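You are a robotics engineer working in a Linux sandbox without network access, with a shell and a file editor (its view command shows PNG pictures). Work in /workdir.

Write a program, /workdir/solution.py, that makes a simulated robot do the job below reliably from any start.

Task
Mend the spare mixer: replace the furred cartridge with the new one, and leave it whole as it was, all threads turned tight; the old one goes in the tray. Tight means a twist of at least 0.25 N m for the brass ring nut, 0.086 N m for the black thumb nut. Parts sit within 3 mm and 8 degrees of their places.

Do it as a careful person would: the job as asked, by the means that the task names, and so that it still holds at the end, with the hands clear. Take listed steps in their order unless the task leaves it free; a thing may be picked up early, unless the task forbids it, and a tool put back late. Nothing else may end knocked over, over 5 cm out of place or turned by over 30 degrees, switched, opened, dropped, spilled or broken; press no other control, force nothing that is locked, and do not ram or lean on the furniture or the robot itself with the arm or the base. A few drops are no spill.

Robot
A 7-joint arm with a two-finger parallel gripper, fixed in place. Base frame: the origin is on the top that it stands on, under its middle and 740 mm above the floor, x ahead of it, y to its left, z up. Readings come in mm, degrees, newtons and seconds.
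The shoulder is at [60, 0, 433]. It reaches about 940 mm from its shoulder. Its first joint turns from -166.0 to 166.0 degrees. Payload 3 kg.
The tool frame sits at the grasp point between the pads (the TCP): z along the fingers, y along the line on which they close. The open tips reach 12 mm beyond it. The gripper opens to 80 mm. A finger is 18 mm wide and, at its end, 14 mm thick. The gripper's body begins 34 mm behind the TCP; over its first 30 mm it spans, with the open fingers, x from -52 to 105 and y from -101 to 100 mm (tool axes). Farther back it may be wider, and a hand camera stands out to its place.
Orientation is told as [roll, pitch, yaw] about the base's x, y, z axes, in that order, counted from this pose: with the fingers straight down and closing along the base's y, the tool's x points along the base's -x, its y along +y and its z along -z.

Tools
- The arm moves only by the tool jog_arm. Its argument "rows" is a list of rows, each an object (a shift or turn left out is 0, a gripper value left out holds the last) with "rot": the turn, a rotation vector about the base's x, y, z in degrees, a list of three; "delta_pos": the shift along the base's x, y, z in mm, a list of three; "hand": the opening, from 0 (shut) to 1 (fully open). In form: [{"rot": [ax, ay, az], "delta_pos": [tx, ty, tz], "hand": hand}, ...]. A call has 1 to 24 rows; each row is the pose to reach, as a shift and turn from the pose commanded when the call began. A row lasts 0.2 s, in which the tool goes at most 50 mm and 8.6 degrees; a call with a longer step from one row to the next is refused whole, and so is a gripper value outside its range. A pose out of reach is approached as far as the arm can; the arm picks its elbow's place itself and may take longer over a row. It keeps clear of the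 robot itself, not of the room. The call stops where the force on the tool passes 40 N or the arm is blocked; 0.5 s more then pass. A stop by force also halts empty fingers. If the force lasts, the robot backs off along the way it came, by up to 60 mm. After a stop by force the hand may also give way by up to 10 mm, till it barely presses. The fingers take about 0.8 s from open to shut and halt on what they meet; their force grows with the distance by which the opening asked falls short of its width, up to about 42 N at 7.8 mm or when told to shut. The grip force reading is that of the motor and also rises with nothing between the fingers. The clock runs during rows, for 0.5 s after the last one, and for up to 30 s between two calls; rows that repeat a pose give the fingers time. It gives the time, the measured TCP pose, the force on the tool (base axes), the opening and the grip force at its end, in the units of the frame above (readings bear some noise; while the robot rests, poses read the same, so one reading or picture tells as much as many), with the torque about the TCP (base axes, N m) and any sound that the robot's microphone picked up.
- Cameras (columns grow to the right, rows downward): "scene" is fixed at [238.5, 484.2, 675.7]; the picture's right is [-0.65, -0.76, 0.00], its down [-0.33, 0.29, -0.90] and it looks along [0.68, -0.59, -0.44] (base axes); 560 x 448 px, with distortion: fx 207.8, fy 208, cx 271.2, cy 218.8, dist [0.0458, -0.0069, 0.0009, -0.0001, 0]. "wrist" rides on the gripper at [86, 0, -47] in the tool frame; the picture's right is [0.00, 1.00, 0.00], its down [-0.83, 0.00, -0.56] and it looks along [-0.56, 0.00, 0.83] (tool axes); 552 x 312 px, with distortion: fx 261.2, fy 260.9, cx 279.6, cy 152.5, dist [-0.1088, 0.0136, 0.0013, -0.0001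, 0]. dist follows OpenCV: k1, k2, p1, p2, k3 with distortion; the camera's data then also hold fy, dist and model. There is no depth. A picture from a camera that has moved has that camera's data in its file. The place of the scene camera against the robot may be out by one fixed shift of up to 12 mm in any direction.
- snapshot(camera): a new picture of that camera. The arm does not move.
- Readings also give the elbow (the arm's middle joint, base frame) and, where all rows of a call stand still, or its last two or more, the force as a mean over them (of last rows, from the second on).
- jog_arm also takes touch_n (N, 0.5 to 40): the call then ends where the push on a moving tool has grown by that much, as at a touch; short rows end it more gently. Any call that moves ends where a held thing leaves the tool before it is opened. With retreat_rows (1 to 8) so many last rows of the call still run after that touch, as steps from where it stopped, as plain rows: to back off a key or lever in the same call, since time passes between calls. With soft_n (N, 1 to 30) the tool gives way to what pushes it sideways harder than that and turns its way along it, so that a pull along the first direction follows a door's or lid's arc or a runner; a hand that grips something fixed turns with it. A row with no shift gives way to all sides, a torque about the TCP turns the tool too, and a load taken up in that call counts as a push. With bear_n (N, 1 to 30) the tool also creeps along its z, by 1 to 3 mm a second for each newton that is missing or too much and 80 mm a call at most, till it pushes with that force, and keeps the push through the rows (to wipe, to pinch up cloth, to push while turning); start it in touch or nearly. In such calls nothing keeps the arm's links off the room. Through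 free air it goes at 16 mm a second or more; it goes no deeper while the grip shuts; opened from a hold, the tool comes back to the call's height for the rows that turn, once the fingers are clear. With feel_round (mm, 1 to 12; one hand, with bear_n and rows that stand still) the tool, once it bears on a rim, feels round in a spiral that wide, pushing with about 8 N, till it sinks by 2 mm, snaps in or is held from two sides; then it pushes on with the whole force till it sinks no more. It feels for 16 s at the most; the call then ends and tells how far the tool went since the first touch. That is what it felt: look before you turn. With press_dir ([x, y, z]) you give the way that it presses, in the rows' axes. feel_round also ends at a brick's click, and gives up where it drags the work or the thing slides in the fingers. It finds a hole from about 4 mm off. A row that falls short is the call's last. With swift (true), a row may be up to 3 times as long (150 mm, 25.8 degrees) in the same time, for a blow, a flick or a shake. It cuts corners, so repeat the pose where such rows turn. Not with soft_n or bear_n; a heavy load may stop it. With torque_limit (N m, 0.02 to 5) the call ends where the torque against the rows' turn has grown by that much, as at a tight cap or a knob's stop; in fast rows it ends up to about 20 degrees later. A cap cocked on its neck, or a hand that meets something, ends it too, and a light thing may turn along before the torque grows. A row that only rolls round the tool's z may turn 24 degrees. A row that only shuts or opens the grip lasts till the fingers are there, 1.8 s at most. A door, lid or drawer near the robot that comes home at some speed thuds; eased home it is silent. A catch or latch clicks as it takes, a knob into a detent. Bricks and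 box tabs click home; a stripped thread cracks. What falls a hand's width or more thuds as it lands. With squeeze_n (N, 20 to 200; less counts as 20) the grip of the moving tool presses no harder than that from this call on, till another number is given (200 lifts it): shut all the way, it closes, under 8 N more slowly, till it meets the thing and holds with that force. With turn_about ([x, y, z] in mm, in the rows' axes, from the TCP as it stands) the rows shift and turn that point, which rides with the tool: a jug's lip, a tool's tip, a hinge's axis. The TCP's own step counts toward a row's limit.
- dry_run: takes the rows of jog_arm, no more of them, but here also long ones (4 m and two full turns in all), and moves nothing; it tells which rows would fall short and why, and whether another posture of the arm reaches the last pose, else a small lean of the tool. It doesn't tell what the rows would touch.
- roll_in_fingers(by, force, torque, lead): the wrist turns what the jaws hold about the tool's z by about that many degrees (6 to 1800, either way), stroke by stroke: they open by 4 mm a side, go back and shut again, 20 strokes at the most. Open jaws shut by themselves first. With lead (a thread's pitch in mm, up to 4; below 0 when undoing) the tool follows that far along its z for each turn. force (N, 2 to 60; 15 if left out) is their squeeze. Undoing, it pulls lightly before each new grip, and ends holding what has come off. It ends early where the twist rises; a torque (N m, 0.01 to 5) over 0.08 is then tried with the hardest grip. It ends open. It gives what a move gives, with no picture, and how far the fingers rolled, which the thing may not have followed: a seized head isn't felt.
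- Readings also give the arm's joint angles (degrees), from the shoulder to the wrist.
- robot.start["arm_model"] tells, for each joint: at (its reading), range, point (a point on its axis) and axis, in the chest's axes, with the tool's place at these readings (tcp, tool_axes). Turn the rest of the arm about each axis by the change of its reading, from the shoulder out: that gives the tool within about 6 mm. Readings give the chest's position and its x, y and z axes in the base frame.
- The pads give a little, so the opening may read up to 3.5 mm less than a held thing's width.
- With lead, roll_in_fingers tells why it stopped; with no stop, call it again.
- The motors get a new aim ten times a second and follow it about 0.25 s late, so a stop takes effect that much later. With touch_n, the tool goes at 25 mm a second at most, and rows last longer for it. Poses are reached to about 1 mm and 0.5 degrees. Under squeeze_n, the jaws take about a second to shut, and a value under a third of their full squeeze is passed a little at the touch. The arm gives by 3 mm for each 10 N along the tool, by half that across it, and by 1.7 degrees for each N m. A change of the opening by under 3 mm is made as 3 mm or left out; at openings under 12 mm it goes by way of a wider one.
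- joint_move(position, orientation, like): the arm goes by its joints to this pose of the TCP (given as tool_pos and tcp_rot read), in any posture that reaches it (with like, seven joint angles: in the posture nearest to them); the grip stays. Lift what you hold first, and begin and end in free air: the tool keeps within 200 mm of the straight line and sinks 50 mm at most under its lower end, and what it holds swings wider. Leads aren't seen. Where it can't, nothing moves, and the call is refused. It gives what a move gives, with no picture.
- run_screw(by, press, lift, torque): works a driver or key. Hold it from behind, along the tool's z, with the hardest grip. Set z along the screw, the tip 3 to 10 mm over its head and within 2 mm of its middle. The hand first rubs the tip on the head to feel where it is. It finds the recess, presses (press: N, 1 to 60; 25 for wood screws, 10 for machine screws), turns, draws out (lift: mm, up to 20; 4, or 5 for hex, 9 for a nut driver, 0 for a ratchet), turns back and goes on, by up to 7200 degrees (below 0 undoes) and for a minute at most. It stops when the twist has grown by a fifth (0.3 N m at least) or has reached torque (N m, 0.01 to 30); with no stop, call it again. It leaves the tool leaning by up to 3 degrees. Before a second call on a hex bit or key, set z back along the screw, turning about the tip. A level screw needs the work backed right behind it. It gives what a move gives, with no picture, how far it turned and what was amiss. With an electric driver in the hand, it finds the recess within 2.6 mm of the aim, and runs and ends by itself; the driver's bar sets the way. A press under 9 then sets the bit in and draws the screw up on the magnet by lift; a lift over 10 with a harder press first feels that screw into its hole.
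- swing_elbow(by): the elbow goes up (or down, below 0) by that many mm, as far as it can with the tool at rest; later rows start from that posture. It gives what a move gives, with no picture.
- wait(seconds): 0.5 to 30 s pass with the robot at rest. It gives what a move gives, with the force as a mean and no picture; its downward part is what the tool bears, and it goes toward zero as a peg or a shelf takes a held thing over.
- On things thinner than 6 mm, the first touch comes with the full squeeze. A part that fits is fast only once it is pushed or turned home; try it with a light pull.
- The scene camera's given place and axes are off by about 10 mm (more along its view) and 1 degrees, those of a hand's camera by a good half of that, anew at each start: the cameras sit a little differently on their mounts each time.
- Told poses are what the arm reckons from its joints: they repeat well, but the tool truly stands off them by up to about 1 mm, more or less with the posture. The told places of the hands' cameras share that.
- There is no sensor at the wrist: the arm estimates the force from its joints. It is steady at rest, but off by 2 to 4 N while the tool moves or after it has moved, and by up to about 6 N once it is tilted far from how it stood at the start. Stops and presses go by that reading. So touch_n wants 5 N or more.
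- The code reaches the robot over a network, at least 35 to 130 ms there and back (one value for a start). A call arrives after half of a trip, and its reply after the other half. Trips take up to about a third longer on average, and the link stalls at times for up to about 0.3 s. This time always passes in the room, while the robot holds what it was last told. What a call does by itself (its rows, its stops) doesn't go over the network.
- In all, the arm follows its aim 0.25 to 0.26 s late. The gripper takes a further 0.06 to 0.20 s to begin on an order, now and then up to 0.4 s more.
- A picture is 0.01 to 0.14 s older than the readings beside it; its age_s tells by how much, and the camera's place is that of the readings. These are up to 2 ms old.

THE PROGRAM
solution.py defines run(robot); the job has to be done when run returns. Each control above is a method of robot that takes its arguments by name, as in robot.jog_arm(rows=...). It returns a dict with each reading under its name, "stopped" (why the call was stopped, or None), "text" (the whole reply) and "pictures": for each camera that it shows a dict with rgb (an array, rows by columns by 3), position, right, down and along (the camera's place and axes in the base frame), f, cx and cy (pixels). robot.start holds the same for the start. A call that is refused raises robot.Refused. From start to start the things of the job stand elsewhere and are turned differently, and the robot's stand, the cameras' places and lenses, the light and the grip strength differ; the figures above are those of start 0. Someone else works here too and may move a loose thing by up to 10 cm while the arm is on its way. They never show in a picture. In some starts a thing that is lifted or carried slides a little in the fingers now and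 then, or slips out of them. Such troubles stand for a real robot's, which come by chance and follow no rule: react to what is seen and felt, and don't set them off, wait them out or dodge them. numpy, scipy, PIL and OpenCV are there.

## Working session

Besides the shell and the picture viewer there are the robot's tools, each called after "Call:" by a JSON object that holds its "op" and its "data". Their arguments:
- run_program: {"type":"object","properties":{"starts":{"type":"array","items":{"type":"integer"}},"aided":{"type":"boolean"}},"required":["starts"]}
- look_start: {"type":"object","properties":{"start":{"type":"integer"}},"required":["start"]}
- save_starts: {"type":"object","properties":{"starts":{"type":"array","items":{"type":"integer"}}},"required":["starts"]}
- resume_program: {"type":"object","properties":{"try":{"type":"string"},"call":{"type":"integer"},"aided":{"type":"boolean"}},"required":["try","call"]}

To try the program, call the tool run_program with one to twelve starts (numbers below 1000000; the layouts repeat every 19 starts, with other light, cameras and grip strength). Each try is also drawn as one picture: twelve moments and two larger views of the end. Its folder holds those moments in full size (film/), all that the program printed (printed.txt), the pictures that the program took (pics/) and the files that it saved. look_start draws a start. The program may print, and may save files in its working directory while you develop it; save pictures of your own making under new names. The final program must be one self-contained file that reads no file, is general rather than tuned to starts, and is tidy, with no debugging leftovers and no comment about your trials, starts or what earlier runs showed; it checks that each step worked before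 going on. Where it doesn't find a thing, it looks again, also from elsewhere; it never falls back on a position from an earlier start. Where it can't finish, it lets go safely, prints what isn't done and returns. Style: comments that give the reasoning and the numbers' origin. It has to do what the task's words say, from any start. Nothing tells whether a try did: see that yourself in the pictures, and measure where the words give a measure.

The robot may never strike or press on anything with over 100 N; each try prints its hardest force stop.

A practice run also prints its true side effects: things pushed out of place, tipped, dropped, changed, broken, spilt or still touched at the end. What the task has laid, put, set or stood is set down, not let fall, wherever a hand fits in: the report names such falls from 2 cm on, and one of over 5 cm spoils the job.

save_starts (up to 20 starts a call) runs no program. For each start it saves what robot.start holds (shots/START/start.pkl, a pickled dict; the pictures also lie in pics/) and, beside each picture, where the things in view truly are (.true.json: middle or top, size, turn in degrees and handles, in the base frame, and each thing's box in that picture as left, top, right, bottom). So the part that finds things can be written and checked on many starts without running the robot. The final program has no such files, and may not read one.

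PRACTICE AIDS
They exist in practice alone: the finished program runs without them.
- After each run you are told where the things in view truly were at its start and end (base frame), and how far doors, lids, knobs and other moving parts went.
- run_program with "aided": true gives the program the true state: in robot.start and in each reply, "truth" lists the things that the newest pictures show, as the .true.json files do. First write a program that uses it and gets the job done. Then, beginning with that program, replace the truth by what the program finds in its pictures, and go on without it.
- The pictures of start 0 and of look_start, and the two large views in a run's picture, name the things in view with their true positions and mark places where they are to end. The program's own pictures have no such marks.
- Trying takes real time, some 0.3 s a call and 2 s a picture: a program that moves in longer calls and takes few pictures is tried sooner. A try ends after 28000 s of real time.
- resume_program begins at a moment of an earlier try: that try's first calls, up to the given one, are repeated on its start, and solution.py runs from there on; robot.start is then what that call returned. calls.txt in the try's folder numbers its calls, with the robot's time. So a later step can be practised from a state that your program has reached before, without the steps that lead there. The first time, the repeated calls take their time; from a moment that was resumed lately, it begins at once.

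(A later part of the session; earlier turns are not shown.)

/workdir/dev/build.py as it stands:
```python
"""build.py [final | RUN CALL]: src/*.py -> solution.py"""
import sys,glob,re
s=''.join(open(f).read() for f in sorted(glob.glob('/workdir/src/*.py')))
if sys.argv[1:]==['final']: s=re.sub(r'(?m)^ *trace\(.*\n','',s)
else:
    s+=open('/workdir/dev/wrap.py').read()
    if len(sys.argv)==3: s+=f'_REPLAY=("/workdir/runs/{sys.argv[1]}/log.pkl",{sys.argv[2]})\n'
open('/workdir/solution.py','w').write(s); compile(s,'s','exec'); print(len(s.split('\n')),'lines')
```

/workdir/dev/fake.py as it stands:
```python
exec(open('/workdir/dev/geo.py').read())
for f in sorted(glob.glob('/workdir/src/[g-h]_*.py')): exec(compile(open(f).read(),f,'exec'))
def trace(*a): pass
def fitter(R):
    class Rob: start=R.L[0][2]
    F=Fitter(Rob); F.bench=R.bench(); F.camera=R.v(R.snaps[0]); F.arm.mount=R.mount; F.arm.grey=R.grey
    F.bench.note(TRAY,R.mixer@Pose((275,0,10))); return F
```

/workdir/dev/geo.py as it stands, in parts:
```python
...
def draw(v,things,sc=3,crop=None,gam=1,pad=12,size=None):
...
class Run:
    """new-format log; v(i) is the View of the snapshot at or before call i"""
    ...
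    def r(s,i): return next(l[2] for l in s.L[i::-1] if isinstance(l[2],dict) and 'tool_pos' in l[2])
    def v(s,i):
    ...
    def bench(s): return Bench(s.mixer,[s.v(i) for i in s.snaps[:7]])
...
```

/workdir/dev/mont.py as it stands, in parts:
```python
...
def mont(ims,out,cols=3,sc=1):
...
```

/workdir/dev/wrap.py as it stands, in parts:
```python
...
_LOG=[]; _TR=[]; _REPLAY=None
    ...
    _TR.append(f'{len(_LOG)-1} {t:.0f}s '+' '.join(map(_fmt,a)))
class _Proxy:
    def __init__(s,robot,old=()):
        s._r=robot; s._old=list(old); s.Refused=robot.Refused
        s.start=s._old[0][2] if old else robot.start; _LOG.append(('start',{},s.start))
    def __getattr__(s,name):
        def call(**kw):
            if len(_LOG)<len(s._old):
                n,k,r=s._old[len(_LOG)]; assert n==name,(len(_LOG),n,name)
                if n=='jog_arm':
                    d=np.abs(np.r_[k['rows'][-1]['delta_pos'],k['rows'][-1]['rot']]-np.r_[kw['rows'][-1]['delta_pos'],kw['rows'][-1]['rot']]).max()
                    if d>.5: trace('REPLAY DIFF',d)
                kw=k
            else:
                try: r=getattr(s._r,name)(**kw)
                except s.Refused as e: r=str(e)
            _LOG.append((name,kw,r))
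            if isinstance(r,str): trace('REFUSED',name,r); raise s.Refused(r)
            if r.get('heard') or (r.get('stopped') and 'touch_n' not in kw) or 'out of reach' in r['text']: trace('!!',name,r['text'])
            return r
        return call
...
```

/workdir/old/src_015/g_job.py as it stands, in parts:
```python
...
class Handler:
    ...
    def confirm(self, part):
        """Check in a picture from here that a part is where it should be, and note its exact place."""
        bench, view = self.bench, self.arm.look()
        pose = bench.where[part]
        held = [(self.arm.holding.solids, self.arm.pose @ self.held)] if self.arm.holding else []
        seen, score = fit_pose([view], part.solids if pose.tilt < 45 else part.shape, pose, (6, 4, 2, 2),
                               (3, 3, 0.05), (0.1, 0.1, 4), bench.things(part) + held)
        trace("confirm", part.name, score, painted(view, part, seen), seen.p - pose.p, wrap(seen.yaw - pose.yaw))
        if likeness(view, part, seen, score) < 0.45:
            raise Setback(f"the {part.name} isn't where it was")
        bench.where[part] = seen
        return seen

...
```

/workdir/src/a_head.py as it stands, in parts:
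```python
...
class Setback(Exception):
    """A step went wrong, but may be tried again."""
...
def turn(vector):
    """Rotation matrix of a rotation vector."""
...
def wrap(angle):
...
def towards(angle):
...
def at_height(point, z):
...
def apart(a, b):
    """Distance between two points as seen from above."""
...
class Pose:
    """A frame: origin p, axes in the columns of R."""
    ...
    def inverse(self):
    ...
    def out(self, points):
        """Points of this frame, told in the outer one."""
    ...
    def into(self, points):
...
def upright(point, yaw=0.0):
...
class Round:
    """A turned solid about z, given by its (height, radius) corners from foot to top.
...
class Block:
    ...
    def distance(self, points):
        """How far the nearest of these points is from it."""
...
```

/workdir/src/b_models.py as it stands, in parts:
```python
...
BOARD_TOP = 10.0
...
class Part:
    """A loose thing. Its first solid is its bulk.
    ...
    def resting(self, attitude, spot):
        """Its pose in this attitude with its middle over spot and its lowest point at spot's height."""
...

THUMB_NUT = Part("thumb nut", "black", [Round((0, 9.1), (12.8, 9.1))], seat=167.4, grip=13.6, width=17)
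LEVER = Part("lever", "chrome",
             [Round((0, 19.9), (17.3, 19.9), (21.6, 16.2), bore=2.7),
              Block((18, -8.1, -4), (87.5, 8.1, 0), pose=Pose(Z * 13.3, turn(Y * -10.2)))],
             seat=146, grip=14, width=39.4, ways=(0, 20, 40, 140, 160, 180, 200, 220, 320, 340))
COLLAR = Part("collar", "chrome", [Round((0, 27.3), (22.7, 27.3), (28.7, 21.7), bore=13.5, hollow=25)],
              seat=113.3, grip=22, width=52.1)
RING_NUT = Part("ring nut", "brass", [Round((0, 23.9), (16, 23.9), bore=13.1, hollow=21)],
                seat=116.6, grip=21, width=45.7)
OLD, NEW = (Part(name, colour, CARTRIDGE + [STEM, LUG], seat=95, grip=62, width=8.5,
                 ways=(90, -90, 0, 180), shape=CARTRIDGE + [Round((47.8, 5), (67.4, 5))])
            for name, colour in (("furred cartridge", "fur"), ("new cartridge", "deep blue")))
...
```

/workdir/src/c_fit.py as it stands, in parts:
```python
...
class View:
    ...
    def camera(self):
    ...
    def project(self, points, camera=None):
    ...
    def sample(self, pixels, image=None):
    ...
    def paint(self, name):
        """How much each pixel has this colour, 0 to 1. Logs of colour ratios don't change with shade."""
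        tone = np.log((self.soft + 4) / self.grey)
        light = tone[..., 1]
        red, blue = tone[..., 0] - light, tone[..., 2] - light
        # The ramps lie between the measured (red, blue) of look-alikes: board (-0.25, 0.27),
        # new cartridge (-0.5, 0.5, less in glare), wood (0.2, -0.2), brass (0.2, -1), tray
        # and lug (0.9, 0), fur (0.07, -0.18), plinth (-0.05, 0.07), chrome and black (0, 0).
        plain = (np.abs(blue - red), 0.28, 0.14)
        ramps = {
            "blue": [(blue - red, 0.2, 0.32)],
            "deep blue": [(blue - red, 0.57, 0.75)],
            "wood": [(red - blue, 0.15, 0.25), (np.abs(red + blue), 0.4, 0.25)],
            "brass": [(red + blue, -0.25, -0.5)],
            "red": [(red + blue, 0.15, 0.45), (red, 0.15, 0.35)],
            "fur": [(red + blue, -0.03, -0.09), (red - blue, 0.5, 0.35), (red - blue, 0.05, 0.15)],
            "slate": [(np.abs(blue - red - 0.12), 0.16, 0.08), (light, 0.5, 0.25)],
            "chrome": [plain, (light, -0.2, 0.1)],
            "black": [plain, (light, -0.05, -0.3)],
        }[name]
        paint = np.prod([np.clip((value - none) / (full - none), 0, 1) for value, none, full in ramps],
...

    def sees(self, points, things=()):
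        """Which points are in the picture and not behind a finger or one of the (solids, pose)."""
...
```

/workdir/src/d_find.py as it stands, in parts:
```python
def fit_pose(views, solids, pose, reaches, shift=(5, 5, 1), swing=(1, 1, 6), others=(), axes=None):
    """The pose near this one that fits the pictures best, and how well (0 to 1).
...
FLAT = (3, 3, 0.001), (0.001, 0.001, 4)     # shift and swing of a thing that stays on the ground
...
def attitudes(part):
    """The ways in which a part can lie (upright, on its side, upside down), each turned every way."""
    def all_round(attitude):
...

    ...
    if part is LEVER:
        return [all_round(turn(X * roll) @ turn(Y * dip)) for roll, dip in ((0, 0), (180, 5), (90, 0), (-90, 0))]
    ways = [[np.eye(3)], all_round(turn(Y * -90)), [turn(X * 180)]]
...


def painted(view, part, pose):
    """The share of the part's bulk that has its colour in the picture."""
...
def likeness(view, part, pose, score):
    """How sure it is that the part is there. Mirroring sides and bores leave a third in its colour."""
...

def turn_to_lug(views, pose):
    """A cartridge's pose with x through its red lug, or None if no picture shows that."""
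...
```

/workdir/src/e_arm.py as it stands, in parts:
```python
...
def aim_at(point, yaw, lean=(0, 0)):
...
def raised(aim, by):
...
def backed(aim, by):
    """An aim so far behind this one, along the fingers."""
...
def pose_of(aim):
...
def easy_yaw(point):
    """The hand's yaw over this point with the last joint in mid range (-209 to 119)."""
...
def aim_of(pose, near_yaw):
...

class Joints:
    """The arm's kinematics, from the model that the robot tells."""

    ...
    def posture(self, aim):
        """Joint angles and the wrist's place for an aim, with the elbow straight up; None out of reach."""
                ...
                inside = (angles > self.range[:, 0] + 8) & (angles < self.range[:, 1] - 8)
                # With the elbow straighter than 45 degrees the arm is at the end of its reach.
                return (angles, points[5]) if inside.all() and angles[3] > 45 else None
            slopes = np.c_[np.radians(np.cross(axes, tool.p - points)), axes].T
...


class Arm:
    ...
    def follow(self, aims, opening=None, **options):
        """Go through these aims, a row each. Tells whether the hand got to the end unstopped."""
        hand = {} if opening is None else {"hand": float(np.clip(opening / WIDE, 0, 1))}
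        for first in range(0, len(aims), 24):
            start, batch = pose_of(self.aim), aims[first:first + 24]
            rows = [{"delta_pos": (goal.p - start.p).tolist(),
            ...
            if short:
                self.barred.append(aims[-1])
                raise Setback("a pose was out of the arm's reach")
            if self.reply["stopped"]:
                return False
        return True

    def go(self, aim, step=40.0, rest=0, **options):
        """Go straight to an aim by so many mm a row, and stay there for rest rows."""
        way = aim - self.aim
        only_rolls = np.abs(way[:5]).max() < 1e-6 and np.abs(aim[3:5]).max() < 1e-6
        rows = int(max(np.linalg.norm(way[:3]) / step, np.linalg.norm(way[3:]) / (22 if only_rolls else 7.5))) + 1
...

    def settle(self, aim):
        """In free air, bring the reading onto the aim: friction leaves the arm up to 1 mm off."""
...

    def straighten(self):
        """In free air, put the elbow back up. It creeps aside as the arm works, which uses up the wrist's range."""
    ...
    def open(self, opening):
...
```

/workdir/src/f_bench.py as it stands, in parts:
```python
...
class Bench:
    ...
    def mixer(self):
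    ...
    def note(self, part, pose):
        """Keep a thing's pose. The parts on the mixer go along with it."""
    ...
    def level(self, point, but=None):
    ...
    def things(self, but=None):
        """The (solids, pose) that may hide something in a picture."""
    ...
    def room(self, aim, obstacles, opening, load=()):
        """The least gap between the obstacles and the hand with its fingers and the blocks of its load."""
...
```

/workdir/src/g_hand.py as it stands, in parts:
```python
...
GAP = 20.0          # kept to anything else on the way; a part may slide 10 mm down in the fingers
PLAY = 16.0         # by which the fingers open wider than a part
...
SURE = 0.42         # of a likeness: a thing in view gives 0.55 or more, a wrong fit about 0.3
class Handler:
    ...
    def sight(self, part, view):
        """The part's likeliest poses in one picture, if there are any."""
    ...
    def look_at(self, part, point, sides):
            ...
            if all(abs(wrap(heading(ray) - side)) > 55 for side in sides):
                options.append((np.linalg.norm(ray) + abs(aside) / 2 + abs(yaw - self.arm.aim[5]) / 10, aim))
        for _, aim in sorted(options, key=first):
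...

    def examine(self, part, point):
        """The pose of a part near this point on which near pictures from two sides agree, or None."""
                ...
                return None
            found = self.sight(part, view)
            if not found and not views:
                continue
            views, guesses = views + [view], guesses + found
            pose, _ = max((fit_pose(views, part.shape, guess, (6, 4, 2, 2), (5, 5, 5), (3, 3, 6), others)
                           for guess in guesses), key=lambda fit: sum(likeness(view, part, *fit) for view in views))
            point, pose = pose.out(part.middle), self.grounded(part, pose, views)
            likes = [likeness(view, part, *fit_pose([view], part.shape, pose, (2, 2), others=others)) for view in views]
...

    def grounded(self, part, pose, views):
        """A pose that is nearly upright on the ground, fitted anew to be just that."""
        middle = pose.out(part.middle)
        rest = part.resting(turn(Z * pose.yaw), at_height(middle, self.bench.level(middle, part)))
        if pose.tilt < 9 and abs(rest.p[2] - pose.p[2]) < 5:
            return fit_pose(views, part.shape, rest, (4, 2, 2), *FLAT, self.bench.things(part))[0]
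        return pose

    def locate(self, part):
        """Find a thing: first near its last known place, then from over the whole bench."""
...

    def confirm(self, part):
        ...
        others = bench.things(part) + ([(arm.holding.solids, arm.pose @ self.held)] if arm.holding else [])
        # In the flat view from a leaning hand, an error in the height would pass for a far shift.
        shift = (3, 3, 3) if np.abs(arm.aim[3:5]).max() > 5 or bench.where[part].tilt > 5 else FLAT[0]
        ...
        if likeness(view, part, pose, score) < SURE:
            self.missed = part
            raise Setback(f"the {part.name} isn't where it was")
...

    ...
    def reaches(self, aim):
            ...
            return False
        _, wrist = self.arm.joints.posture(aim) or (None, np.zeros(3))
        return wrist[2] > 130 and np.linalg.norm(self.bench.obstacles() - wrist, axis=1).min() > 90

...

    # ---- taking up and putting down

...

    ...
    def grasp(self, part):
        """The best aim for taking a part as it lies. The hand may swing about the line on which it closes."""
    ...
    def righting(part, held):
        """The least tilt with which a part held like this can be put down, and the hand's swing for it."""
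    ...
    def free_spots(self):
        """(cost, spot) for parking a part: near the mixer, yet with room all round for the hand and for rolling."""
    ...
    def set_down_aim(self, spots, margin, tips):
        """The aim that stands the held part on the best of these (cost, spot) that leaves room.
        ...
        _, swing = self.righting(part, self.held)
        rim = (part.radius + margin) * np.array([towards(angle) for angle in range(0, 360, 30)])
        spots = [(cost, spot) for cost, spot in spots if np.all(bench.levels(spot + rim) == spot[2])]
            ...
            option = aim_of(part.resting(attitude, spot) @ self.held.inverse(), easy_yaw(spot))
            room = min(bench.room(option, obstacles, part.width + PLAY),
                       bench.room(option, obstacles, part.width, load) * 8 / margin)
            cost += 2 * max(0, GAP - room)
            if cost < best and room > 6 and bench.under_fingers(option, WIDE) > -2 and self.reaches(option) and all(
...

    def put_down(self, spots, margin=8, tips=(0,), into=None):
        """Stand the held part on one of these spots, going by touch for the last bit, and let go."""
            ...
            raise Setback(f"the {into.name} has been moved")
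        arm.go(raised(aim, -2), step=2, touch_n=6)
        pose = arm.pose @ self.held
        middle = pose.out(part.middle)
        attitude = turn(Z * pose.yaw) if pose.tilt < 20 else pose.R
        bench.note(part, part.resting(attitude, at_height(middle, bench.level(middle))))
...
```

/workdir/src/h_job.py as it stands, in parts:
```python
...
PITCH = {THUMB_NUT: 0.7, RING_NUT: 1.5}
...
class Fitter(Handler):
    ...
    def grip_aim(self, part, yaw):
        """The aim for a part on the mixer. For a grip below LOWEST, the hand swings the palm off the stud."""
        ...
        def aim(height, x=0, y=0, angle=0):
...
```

```bash
cd /workdir && python - <<'E'
import sys; sys.path.insert(0,'/workdir/dev'); from ed import ed
ed('b','''THUMB_NUT = Part("thumb nut", "black", [Round((0, 9.1), (12.8, 9.1))], seat=167.4, grip=13.6, width=17)''',
'''THUMB_NUT = Part("thumb nut", "black", [Round((0, 9.1), (12.7, 9.1), (14.1, 7.6), hollow=3)],
                 seat=167.2, grip=13.6, width=17)''','(21.6, 16.2), bore=2.7)','(21.6, 16.2), bore=2.7, hollow=4.8)')
ed('c','''"black": [plain, (light, -0.05, -0.3)],''','''"black": [plain, (light, 0.7, -0.5)],       # its top shines''')
ed('d','''((0, 0), (180, 5), (90, 0), (-90, 0))]''','''((0, 0), (0, 20), (180, 5), (90, 0), (-90, 0))]''',
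'''def turn_to_lug(''','''def best_attitude(views, part, pose, others):
    """With the part's middle known, try all the ways in which it can lie there. In doubt it is upright."""
    middle = pose.out(part.middle)
    guesses = [pose] + [Pose(middle - attitude @ part.middle, attitude) for way in attitudes(part) for attitude in way]
    fits = sorted((fit_pose(views, part.shape, guess, (4, 2), (2, 2, 2), (3, 3, 6), others) for guess in guesses),
                  key=second)
    return max((fit_pose(views, part.shape, guess, (4, 3, 2, 2), (3, 3, 3), (5, 5, 6), others) for guess, _ in fits[-8:]),
               key=lambda fit: fit[1] + 0.03 * (fit[0].tilt < 9))[0]


def turn_to_hole(views, pose):
    """The thumb nut's pose the right way round: its ends look alike but for the dark hole in its foot."""
    ends, votes = [pose, pose @ Pose(2 * THUMB_NUT.middle, turn(X * 180))], [0, 0]
    circle = np.array([towards(angle) for angle in range(0, 360, 30)])
    for view, (i, end) in itertools.product(views, enumerate(ends)):
        eye = end.into(view.camera.p)
        facing = -eye[2] / np.linalg.norm(eye)
        if facing > 0.25 and view.sees(end.out(6 * circle)).all():
            hole, face = (view.sample(view.project(end.out(radius * circle))).mean() for radius in (1, 5.5))
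            votes[i] += facing * np.clip(1 - hole / face - 0.08, -0.08, 0.08)
            trace("hole", i, facing, 1 - hole / face)
    return ends[np.argmax(votes)]


def turn_to_lug(''')
ed('e','''                self.barred.append(aims[-1])
                raise Setback("a pose was out of the arm's reach")
            if self.reply["stopped"]:
''','''                self.barred.append(aims[-1])
            if short or self.reply["stopped"]:
''',
'''                # With the elbow straighter than 45 degrees the arm is at the end of its reach.
                return (angles, points[5]) if inside.all() and angles[3] > 45 else None''',
'''                # The arm is stretched with its elbow at 27 degrees.
                return (angles, points[5]) if inside.all() and angles[3] > 42 else None''',
('''        way = aim - self.aim
''','    def settle('),'''        return self.follow(stops(self.aim, aim, step) + rest * [aim], **options)

''',
'''class Joints:''','''def stops(start, aim, step):
    """Aims on the straight way to this one: step mm apart at most, and within what a row may turn."""
    way = aim - start
    only_rolls = np.abs(way[:5]).max() < 1e-6 and np.abs(aim[3:5]).max() < 1e-6
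    rows = int(max(np.linalg.norm(way[:3]) / step, np.linalg.norm(way[3:]) / (22 if only_rolls else 7.5))) + 1
    return list(np.linspace(start, aim, rows + 1)[1:])


class Joints:''',
'''        for first in range(0, len(aims), 24):
            start, batch = pose_of(self.aim), aims[first:first + 24]''','''        for done in range(0, len(aims), 24):
            start, batch = pose_of(self.aim), aims[done:done + 24]''')
ed('g',
'''options.append((np.linalg.norm(ray) + abs(aside) / 2 + abs(yaw - self.arm.aim[5]) / 10, aim))''',
'''options.append((height + abs(back - 10) + abs(aside) + abs(yaw - self.arm.aim[5]) / 10, aim))''',
'''            found = self.sight(part, view)
            if not found and not views:''','''            found = [guess for guess in self.sight(part, view) if apart(guess.p, point) < 200]
            if not found and not views:''',
'''(6, 4, 2, 2), (5, 5, 5), (3, 3, 6), others)
                           for guess in guesses), key=lambda fit: sum(likeness(view, part, *fit) for view in views))
''','''(10, 7, 5, 3, 2, 2), (5, 5, 5), (3, 3, 6), others)
                           for guess in guesses), key=lambda fit: sum(likeness(view, part, *fit) for view in views))
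            if len(views) > 1:
                pose = best_attitude(views, part, pose, others)
            if part is THUMB_NUT:
                pose = turn_to_hole(views, pose)
''',
('        # In the flat view from a leaning hand','''            self.missed = part'''),'''        pose = bench.where[part]
        if np.abs(arm.aim[3:5]).max() < 5 and pose.tilt < 5:
            pose, score = fit_pose([view], part.shape, pose, (6, 4, 2, 2), *FLAT, others)
        else:   # a flat view or an unsure height leave it open how far off the thing is
            pose, score = fit_pose([view], part.shape, pose, (6, 4, 2, 2), (3, 3, 0.1), (1, 1, 1), others, view.camera.R)
            pose = Pose(at_height(pose.p, bench.where[part].p[2]), bench.where[part].R)
        trace("confirm", part.name, score, painted(view, part, pose), pose.p - bench.where[part].p, wrap(pose.yaw - bench.where[part].yaw))
        if score < SURE:
''',
('''        _, wrist = self.arm.joints.posture(aim)''','    # ---- taking up and putting down'),'''        wrists = [(self.arm.joints.posture(stop) or (None, np.zeros(3)))[1] for stop in (aim, backed(aim, 55))]
        return all(wrist[2] > 130 and np.linalg.norm(self.bench.obstacles() - wrist, axis=1).min() > 90
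                   for wrist in wrists)

    def route(self, aim, opening):
        """Aims from over the hand to over this one. A load is kept as low as it can be, so that it can't fall far."""
        arm, load = self.arm, self.load()
        obstacles = self.bench.obstacles(arm.holding)
        corners = [arm.aim, aim]
        if abs(aim[5] - arm.aim[5]) > 45:       # turning far while it leans would wind the wrist to its stops
            corners[1:1] = [aim_at(corner[:3], corner[5]) for corner in corners]
        way = [arm.aim]
        for a, b in zip(corners, corners[1:]):
            steps = max(apart(a, b) / (20 if load else 35), np.linalg.norm((a - b)[3:]) / 7.4)
            way += list(np.linspace(a, b, int(np.ceil(steps)) + 1)[1:])
        way = np.array(way)
        for stop in way:
            hang = max([12] + [-np.min(block.corners @ pose_of(stop).R[2]) for block in load])
            floor = max((min if load else max)(arm.aim[2], aim[2]), BOARD_TOP + GAP + hang)
            stop[2] = max(floor, 400)
            while stop[2] > floor and (room := self.bench.room(stop, obstacles, opening, load)) > GAP:
                stop[2] = max(floor, stop[2] - np.clip(room - GAP, 5, 50))
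        way[:, 2] = np.minimum(np.maximum.accumulate(way[:, 2]), np.maximum.accumulate(way[::-1, 2])[::-1])
        return list(way)

    def travel(self, aim, opening=None):
        arm = self.arm
        way = [arm.aim] + self.route(aim, max(arm.opening, opening or 0))
        if arm.follow([stop for a, b in zip(way, way[1:]) for stop in stops(a, b, 36)], opening):
            arm.straighten()
            if abs(arm.aim[2] - aim[2]) < 0.1 or arm.go(aim):
                return
        raise Setback("the hand was stopped on its way")

''',
'''        arm.go(raised(aim, -2), step=2, touch_n=6)
''','''        arm.go(raised(aim, -2), step=2, touch_n=6)
        if self.nose_down(aim):
            self.lay_flat()
''',
'''    def put_down(''','''    def nose_down(self, aim):
        """Whether the hand holds the lever, and so that at this aim it would land on its tip."""
        return self.arm.holding is LEVER and (pose_of(aim) @ self.held).R[2, 0] < -0.3

    def lay_flat(self):
        """Roll the lever down over its tip, on which it has landed. It turns in the fingers as they straighten."""
        arm, start = self.arm, self.arm.aim
        pose = arm.pose @ self.held
        tip = min(pose.out(LEVER.points), key=lambda point: point[2])
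        hinge = np.cross(pose.R[:, 2], Z)
        hinge *= pose.tilt / np.linalg.norm(hinge)
        arc = [aim_at(tip + turn(hinge * share) @ (start[:3] - tip) - Z, start[5], start[3:5] * max(0, 1 - 2 * share))
               for share in np.linspace(0, 1, 30)]
        arm.follow([stop for stop in arc if stop[2] > tip[2] + 24])
        arm.go(aim_at(at_height(arm.aim, tip[2] + 13), start[5]), step=2)
        self.held = arm.pose.inverse() @ LEVER.resting(turn(hinge) @ pose.R, at_height(arm.aim, tip[2]))

    def put_down(''',
'''        rim = (part.radius + margin)''','''        if self.nose_down(aim_at((0, 0, 0), 0, swing * Y)):
            margin = 55
        rim = (part.radius + margin)''')
E
python -V; cat > dev/j2.py <<'E'
exec(open('/workdir/dev/fake.py').read())
import time
def trace(*a):
    if a[0] in('hole','examine'): print('   ',*[np.round(x,2) if not isinstance(x,str) else x for x in a])
def ex(name,part,calls,off=()):
    R=Run(name); F=fitter(R); W=[R.v(i) for i in calls]
    for q in off: del F.bench.where[q]
    F.look_at=lambda p,pt,sides:(sides.append(0),W.pop(0) if W else None)[1]
    t=next(t for k in R.snaps if k>=calls[-1] for n,t in R.v(k).T.items() if part.name in n); t0=time.time()
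    print(name,part.name,t['centre'],t['tilt'],t['yaw']); F.examine(part,np.array(t['centre'])); print('    %.1fs'%(time.time()-t0))
ex('018_start57',LEVER,(88,92)); ex('018_start57',COLLAR,(343,347)); ex('017_start47',LEVER,(126,130)); ex('017_start42',LEVER,(370,373))
for c in ((78,81),(385,389),(410,421),(448,453),(457,453)): ex('018_start53',THUMB_NUT,c)
ex('018_start55',THUMB_NUT,(418,421)); ex('017_start42',NEW,(22,25))
E
python dev/j2.py
```

```text
Python 3.13.15
018_start57 lever [251.0, 152.0, 16.0] 179 -176.0
    examine lever [0.83] [279.15 155.39  27.48] 178.62 -175.27
    examine lever [0.88 0.79] [285.37 153.97  32.38] 179.76 -176.28
    10.0s
018_start57 collar [405.0, 534.0, 14.0] 180 -7.0
    examine collar [0.84] [406.03 534.02  25.86] 175.07 -0.02
    examine collar [0.82 0.76] [406.47 533.27  25.92] 165.8 1.58
    3.7s
017_start47 lever [15.0, 399.0, 15.0] 0 76.0
    examine lever [0.78] [  6.86 365.    15.4 ] 170.02 75.54
    examine lever [0.77 0.72] [  7.73 367.68  -0.  ] 0.0 76.23
    16.0s
017_start42 lever [105.0, 588.0, 15.0] 0 90.0
    examine lever [0.9] [104.06 554.6   -0.  ] 0.0 90.05
    examine lever [0.9  0.78] [103.34 555.14  -0.  ] 0.0 89.21
    16.3s
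018_start53 thumb nut [363.0, -192.0, 9.0] 86 -32.0
    hole 0 0.28 0.29
    examine thumb nut [0.71] [ 359.65 -196.68    4.61] 89.72 -125.06
    examine thumb nut [0.74 0.83] [ 358.81 -197.43    7.62] 87.25 -126.64
    5.2s
018_start53 thumb nut [405.0, -55.0, 17.0] 0 119.0
    hole 1 0.94 -0.01
    examine thumb nut [0.69] [405.85 -54.24  10.  ] 0.0 0.01
    hole 1 0.96 0.0
    hole 1 0.95 -0.01
    examine thumb nut [0.77 0.82] [404.86 -54.73  10.  ] 0.0 -0.02
    4.0s
018_start53 thumb nut [438.0, -2.0, 17.0] 0 -145.0
    hole 1 0.85 0.0
    examine thumb nut [0.79] [438.51  -0.54  10.  ] 0.0 -0.0
    hole 1 0.84 0.0
    hole 1 0.95 -0.01
    examine thumb nut [0.79 0.91] [438.62  -1.3   10.  ] 0.0 -0.01
    3.6s
018_start53 thumb nut [586.0, 246.0, 19.0] 86 -39.0
    examine thumb nut [0.56] [513.28 365.49   8.67] 87.98 25.63
    hole 0 0.29 0.06
    examine thumb nut [0.55 0.5 ] [592.14 241.16  17.18] 82.04 -33.73
    5.1s
018_start53 thumb nut [586.0, 246.0, 19.0] 86 -39.0
    examine thumb nut [0.76] [590.87 242.75  15.46] 88.62 -38.22
    examine thumb nut [0.83 0.6 ] [591.48 241.82  18.39] 85.69 -38.64
    3.4s
018_start55 thumb nut [317.0, 233.0, 17.0] 0 149.0
    hole 1 0.96 0.01
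    examine thumb nut [0.55] [319.25 232.3    4.93] 0.38 -0.0
    hole 1 0.96 0.01
    hole 1 0.96 0.0
    examine thumb nut [0.86 0.71] [316.66 233.34  10.  ] 0.0 -0.02
    5.9s
017_start42 new cartridge [397.0, 558.0, 19.0] 90 -89.0
    examine new cartridge [0.63] [355.95 558.06  15.44] 90.92 1.13
    examine new cartridge [0.53 0.68] [356.58 557.88  16.02] 89.91 168.84
    8.0s
```

```bash
cd /workdir && python - <<'E'
import sys; sys.path.insert(0,'/workdir/dev'); from ed import ed
ed('d','np.clip(1 - hole / face - 0.08, -0.08, 0.08)','np.clip(0.95 - hole / face, -0.05, 0.1)')
ed('g',('    def grounded(','    def locate('),'''    def grounded(self, part, pose, views):
        """The nearest pose that rests squarely on the ground, unless the pictures speak against it."""
        others, middle, hinge = self.bench.things(part), pose.out(part.middle), np.cross(pose.R[:, 2], Z)
        square = turn(hinge * ((pose.tilt + 45) % 90 - 45) / max(np.linalg.norm(hinge), 1e-9)) @ pose.R
        rest = part.resting(square, at_height(middle, np.nan_to_num(self.bench.level(middle, part))))
        rest, score = fit_pose(views, part.shape, rest, (4, 2, 2), *FLAT, others)
        return rest if score > fit_pose(views, part.shape, pose, (2,), *FLAT, others)[1] - 0.15 else pose

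''')
s=open('/workdir/dev/wrap.py').read()
s=s.replace('''            else:
                try: r=getattr(s._r,name)(**kw)
                except s.Refused as e: r=str(e)
''','''            else:
                drop=name=='jog_arm' and _inject(kw)
                try: r=getattr(s._r,name)(**kw)
                except s.Refused as e: r=str(e)
                if drop: r['text']+='\\nINJECTED: left the tool'
''').replace('class _Proxy:','''_FAULT=0; _DROPS=[]; _RNG=[]
def _inject(kw):
    import sys
    f=sys._getframe(3)
    if not _FAULT or f.f_code.co_name!='travel': return False
    arm=f.f_locals['arm']
    if not _RNG: _RNG.append(np.random.default_rng(int(_LOG[0][2]['pictures']['wrist']['rgb'].sum())))
    if not arm.holding or arm.holding in _DROPS or len(kw['rows'])<6 or _RNG[0].random()>_FAULT: return False
    _DROPS.append(arm.holding); k=int(_RNG[0].integers(0,len(kw['rows'])-2))
    kw['rows']=kw['rows'][:k+3]
    for row in kw['rows'][k:]: row['hand']=min(1,(arm.opening+8)/80)
    trace('INJECT',arm.holding.name); return True
class _Proxy:''')
open('/workdir/dev/wrap.py','w').write(s)
s=open('/workdir/dev/build.py').read()
s=s.replace("    if len(sys.argv)==3:","    if sys.argv[1:]==['fault']: s+='_FAULT=0.4\\n'\n    if len(sys.argv)==3:")
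open('/workdir/dev/build.py','w').write(s)
E
python dev/j2.py | grep -v hole | grep -v "^    [0-9]" | awk 'NR%3!=2' | cut -c1-110; cat > dev/j3.py <<'E'
exec(open('/workdir/dev/fake.py').read())
import time
np.set_printoptions(suppress=True,precision=0,linewidth=150)
R=Run('018_start57'); F=fitter(R); B=F.bench; B.note(NEW,upright((655,203,0)))
for part in (THUMB_NUT,LEVER,COLLAR,RING_NUT):
    a=F.grip_aim(part,easy_yaw(B.mixer.p)+120 if part in PITCH else 45); F.held=pose_of(a).inverse()@B.where[part]; F.arm.holding=part; F.arm.aim=raised(a,200-part.seat)
    t=time.time(); g=F.set_down_aim(F.free_spots(),8,(0,)); t1=time.time(); w=np.array(F.route(raised(g,45),part.width)); B.note(part,pose_of(g)@F.held)
    print(part.name,g,R.mixer.into(g[:3]),'%.1f %.1f'%(t1-t,time.time()-t1),F.arm.aim[2],w[:,2])
F.arm.holding=None
B.note(LEVER,LEVER.resting(turn(Z*-176)@turn(X*180)@turn(Y*5),np.array([300,200,0.]))); print(B.where[LEVER].p,B.where[LEVER].tilt,B.where[LEVER].out([87,0,27]))
a=F.grasp(LEVER); print(a); F.held=pose_of(a).inverse()@B.where[LEVER]; F.arm.holding=LEVER; print(F.righting(LEVER,F.held)); g=F.set_down_aim(F.free_spots(),8,(0,)); print(g,F.nose_down(g))
E
python dev/j3.py
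```

```text
018_start57 lever [251.0, 152.0, 16.0] 179 -176.0
    examine lever [0.88 0.79] [285.37 153.97  32.38] 179.76 -176.28
018_start57 collar [405.0, 534.0, 14.0] 180 -7.0
    examine collar [0.82 0.76] [406.47 533.27  25.92] 165.8 1.58
017_start47 lever [15.0, 399.0, 15.0] 0 76.0
    examine lever [0.77 0.72] [  7.73 367.68  -0.  ] 0.0 76.23
017_start42 lever [105.0, 588.0, 15.0] 0 90.0
    examine lever [0.9  0.78] [103.34 555.14  -0.  ] 0.0 89.21
018_start53 thumb nut [363.0, -192.0, 9.0] 86 -32.0
    examine thumb nut [0.75 0.75] [ 358.53 -197.43    9.1 ] 90.0 143.9
018_start53 thumb nut [405.0, -55.0, 17.0] 0 119.0
    examine thumb nut [0.77 0.82] [404.86 -54.73  10.  ] 0.0 -0.0
018_start53 thumb nut [438.0, -2.0, 17.0] 0 -145.0
    examine thumb nut [0.79 0.91] [438.62  -1.3   10.  ] 0.0 -0.01
018_start53 thumb nut [586.0, 246.0, 19.0] 86 -39.0
    examine thumb nut [0.56 0.64] [580.73 249.04  19.12] 97.96 -33.73
018_start53 thumb nut [586.0, 246.0, 19.0] 86 -39.0
    examine thumb nut [0.74 0.5 ] [591.4  242.09  19.1 ] 90.0 51.09
018_start55 thumb nut [317.0, 233.0, 17.0] 0 149.0
    examine thumb nut [0.86 0.71] [316.66 233.34  10.  ] 0.0 -0.02
017_start42 new cartridge [397.0, 558.0, 19.0] 90 -89.0
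    examine new cartridge [0.53 0.69] [356.86 557.94  17.3 ] 90.0 91.64
thumb nut [396.  42.  24.   0.  -0. 191.] [-160.  -60.   24.] 0.1 0.0 213.60000000000002 [204. 203. 202. 190. 150. 144. 113.  77.  69.  69.]
lever [333. 148.  24.   0.  -0. -15.] [-130.   60.   24.] 0.7 0.0 214.00000000000003 [209. 209. 203. 196. 195. 195. 187. 153.  69.  69.]
collar [523. 446.  22. -39. -10. 105.] [215. 135.  22.] 0.6 0.1 222.0 [217. 217. 217. 217. 220. 223. 224. 224. 208. 166. 159. 159. 154. 120.  84.  80.  80.  70.  67.  67.  67.  67.  67.  67.  67.  67.]
ring nut [566. 361.  35.   0.  -0. 221.] [185.  45.  35.] 0.3 0.0 224.6 [220. 215. 213. 165. 145. 145. 145. 145. 128.  80.  80.]
[301. 200.  23.] 175.00000000000009 [212. 194.   4.]
[300. 200.  15.   6.   8. 144.]
(101.81538703568616, 72)Traceback (most recent call last):
  File "/workdir/dev/j3.py", line 11, in <module>
    a=F.grasp(LEVER); print(a); F.held=pose_of(a).inverse()@B.where[LEVER]; F.arm.holding=LEVER; print(F.righting(LEVER,F.held)); g=F.set_down_aim(F.free_spots(),8,(0,)); print(g,F.nose_down(g))
                                                                                                                                    ~~~~~~~~~~~~~~^^^^^^^^^^^^^^^^^^^^^^^
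  File "/workdir/src/g_hand.py", line 358, in set_down_aim
    raise Trouble(f"there is no room to put the {part.name} down")
Trouble: there is no room to put the lever down
```

```bash
cd /workdir && python - <<'E'
import sys; sys.path.insert(0,'/workdir/dev'); from ed import ed
ed('d','    return ends[np.argmax(votes)]','    return ends[np.argmax(votes)] if any(votes) else None',
'''"""The thumb nut's pose the right way round: its ends look alike but for the dark hole in its foot."""''','''"""The thumb nut's pose with the dark hole in its foot, or None if no picture shows one of its ends."""''','facing > 0.25','facing > 0.3')
E
cat > dev/j3.py <<'E'
exec(open('/workdir/dev/fake.py').read())
import time
np.set_printoptions(suppress=True,precision=0,linewidth=150)
R=Run('018_start57'); F=fitter(R); B=F.bench; B.note(NEW,upright((655,203,0))); B.note(THUMB_NUT,upright((396,42,10)))
V=[R.v(343),R.v(347)]; p=Pose((405,534,28.7),turn(X*180)); q,s=fit_pose(V,COLLAR.shape,p,(4,2,2),*FLAT); print(s,q.p)
mont([draw(v,[(COLLAR.shape,q)],crop='auto',size=400) for v in V],'/workdir/v/a.png',2)
for yaw in (-176,-90,0,90):
    B.note(LEVER,LEVER.resting(turn(Z*yaw)@turn(X*180)@turn(Y*5),R.mixer.out([100,170,0])));F.arm.holding=None
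    a=F.grasp(LEVER); print(a,end=' '); F.held=pose_of(a).inverse()@B.where[LEVER]; F.arm.holding=LEVER; print(F.righting(LEVER,F.held),end=' '); t=time.time()
    try: g=F.set_down_aim(F.free_spots(),8,(0,)); print(g,F.nose_down(g),time.time()-t)
    except Trouble: print('no',time.time()-t)
E
python dev/j3.py
```

```text
0.6787153482437134 [406. 533.  29.]
[417. 389.  16.  11.  38. -16.] (86.70132507722089, -58) no 0.5324573516845703
[417. 389.  16. -38.  32.  50.] (85.84079481169975, -48) no 0.5358352661132812
[417. 389.  15.   0.  10. 180.] (115.00000000000003, 50) [543. 362.  32. -35. -35. 135.] False 0.3946878910064697
[417. 389.  16.  28.  10. -70.] (96.69686594286168, -58) no 0.5539348125457764
```

View /workdir/v/a.png

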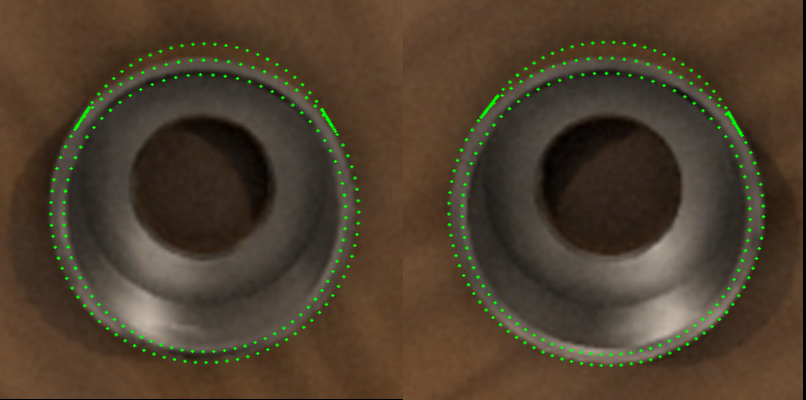

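```bash
cd /workdir && python - <<'E'
import sys; sys.path.insert(0,'/workdir/dev'); from ed import ed
ed('g','''        return rest if score > fit_pose(views, part.shape, pose, (2,), *FLAT, others)[1] - 0.15 else pose''',
'''        _, free = fit_pose(views, part.shape, pose, (2,), *FLAT, others)
        return rest if score > max(0.5, free - 0.25) or score > free else pose''',
'''            room = min(bench.room(option, obstacles, part.width + PLAY),
                       bench.room(option, obstacles, part.width, load) * 8 / margin)
''','''            near = pose_of(option).into(obstacles[np.abs(obstacles - spot).max(1) < 150])
            room = min(bench.room(option, obstacles, part.width + PLAY),
                       *(block.distance(near) * 8 / margin for block in load))
''')
E
python dev/j3.py && python dev/build.py
```

```text
0.6787153482437134 [406. 533.  29.]
[417. 389.  16.  11.  38. -16.] (86.70132507722089, -58) [369.  74.  92.   9.  57. 171.] True 0.22326111793518066
[417. 389.  16. -38.  32.  50.] (85.84079481169975, -48) [366.  71.  80.  43.  21. 116.] True 0.31389451026916504
[417. 389.  15.   0.  10. 180.] (115.00000000000003, 50) [543. 362.  32. -35. -35. 135.] False 0.34770631790161133
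[417. 389.  16.  28.  10. -70.] (96.69686594286168, -58) [354. 102.  95.  58.   7.  97.] True 0.5418739318847656
1734 lines
```

```bash
cd /workdir && python - <<'E'
import sys; sys.path.insert(0,'/workdir/dev'); from ed import ed
ed('g','''        if self.nose_down(aim_at((0, 0, 0), 0, swing * Y)):
            margin = 55
''','''        # A lever that lands on its tip will lie down backward from there.
        margin, lead = (45, 55) if self.nose_down(aim_at((0, 0, 0), 0, swing * Y)) else (margin, 0)
''','''            option = aim_of(part.resting(attitude, spot) @ self.held.inverse(), easy_yaw(spot))
''','''            rest = part.resting(attitude, spot + lead * at_height(attitude[:, 2], 0))
            option = aim_of(rest @ self.held.inverse(), easy_yaw(spot))
''')
E
python dev/build.py
```

```text
1735 lines
```

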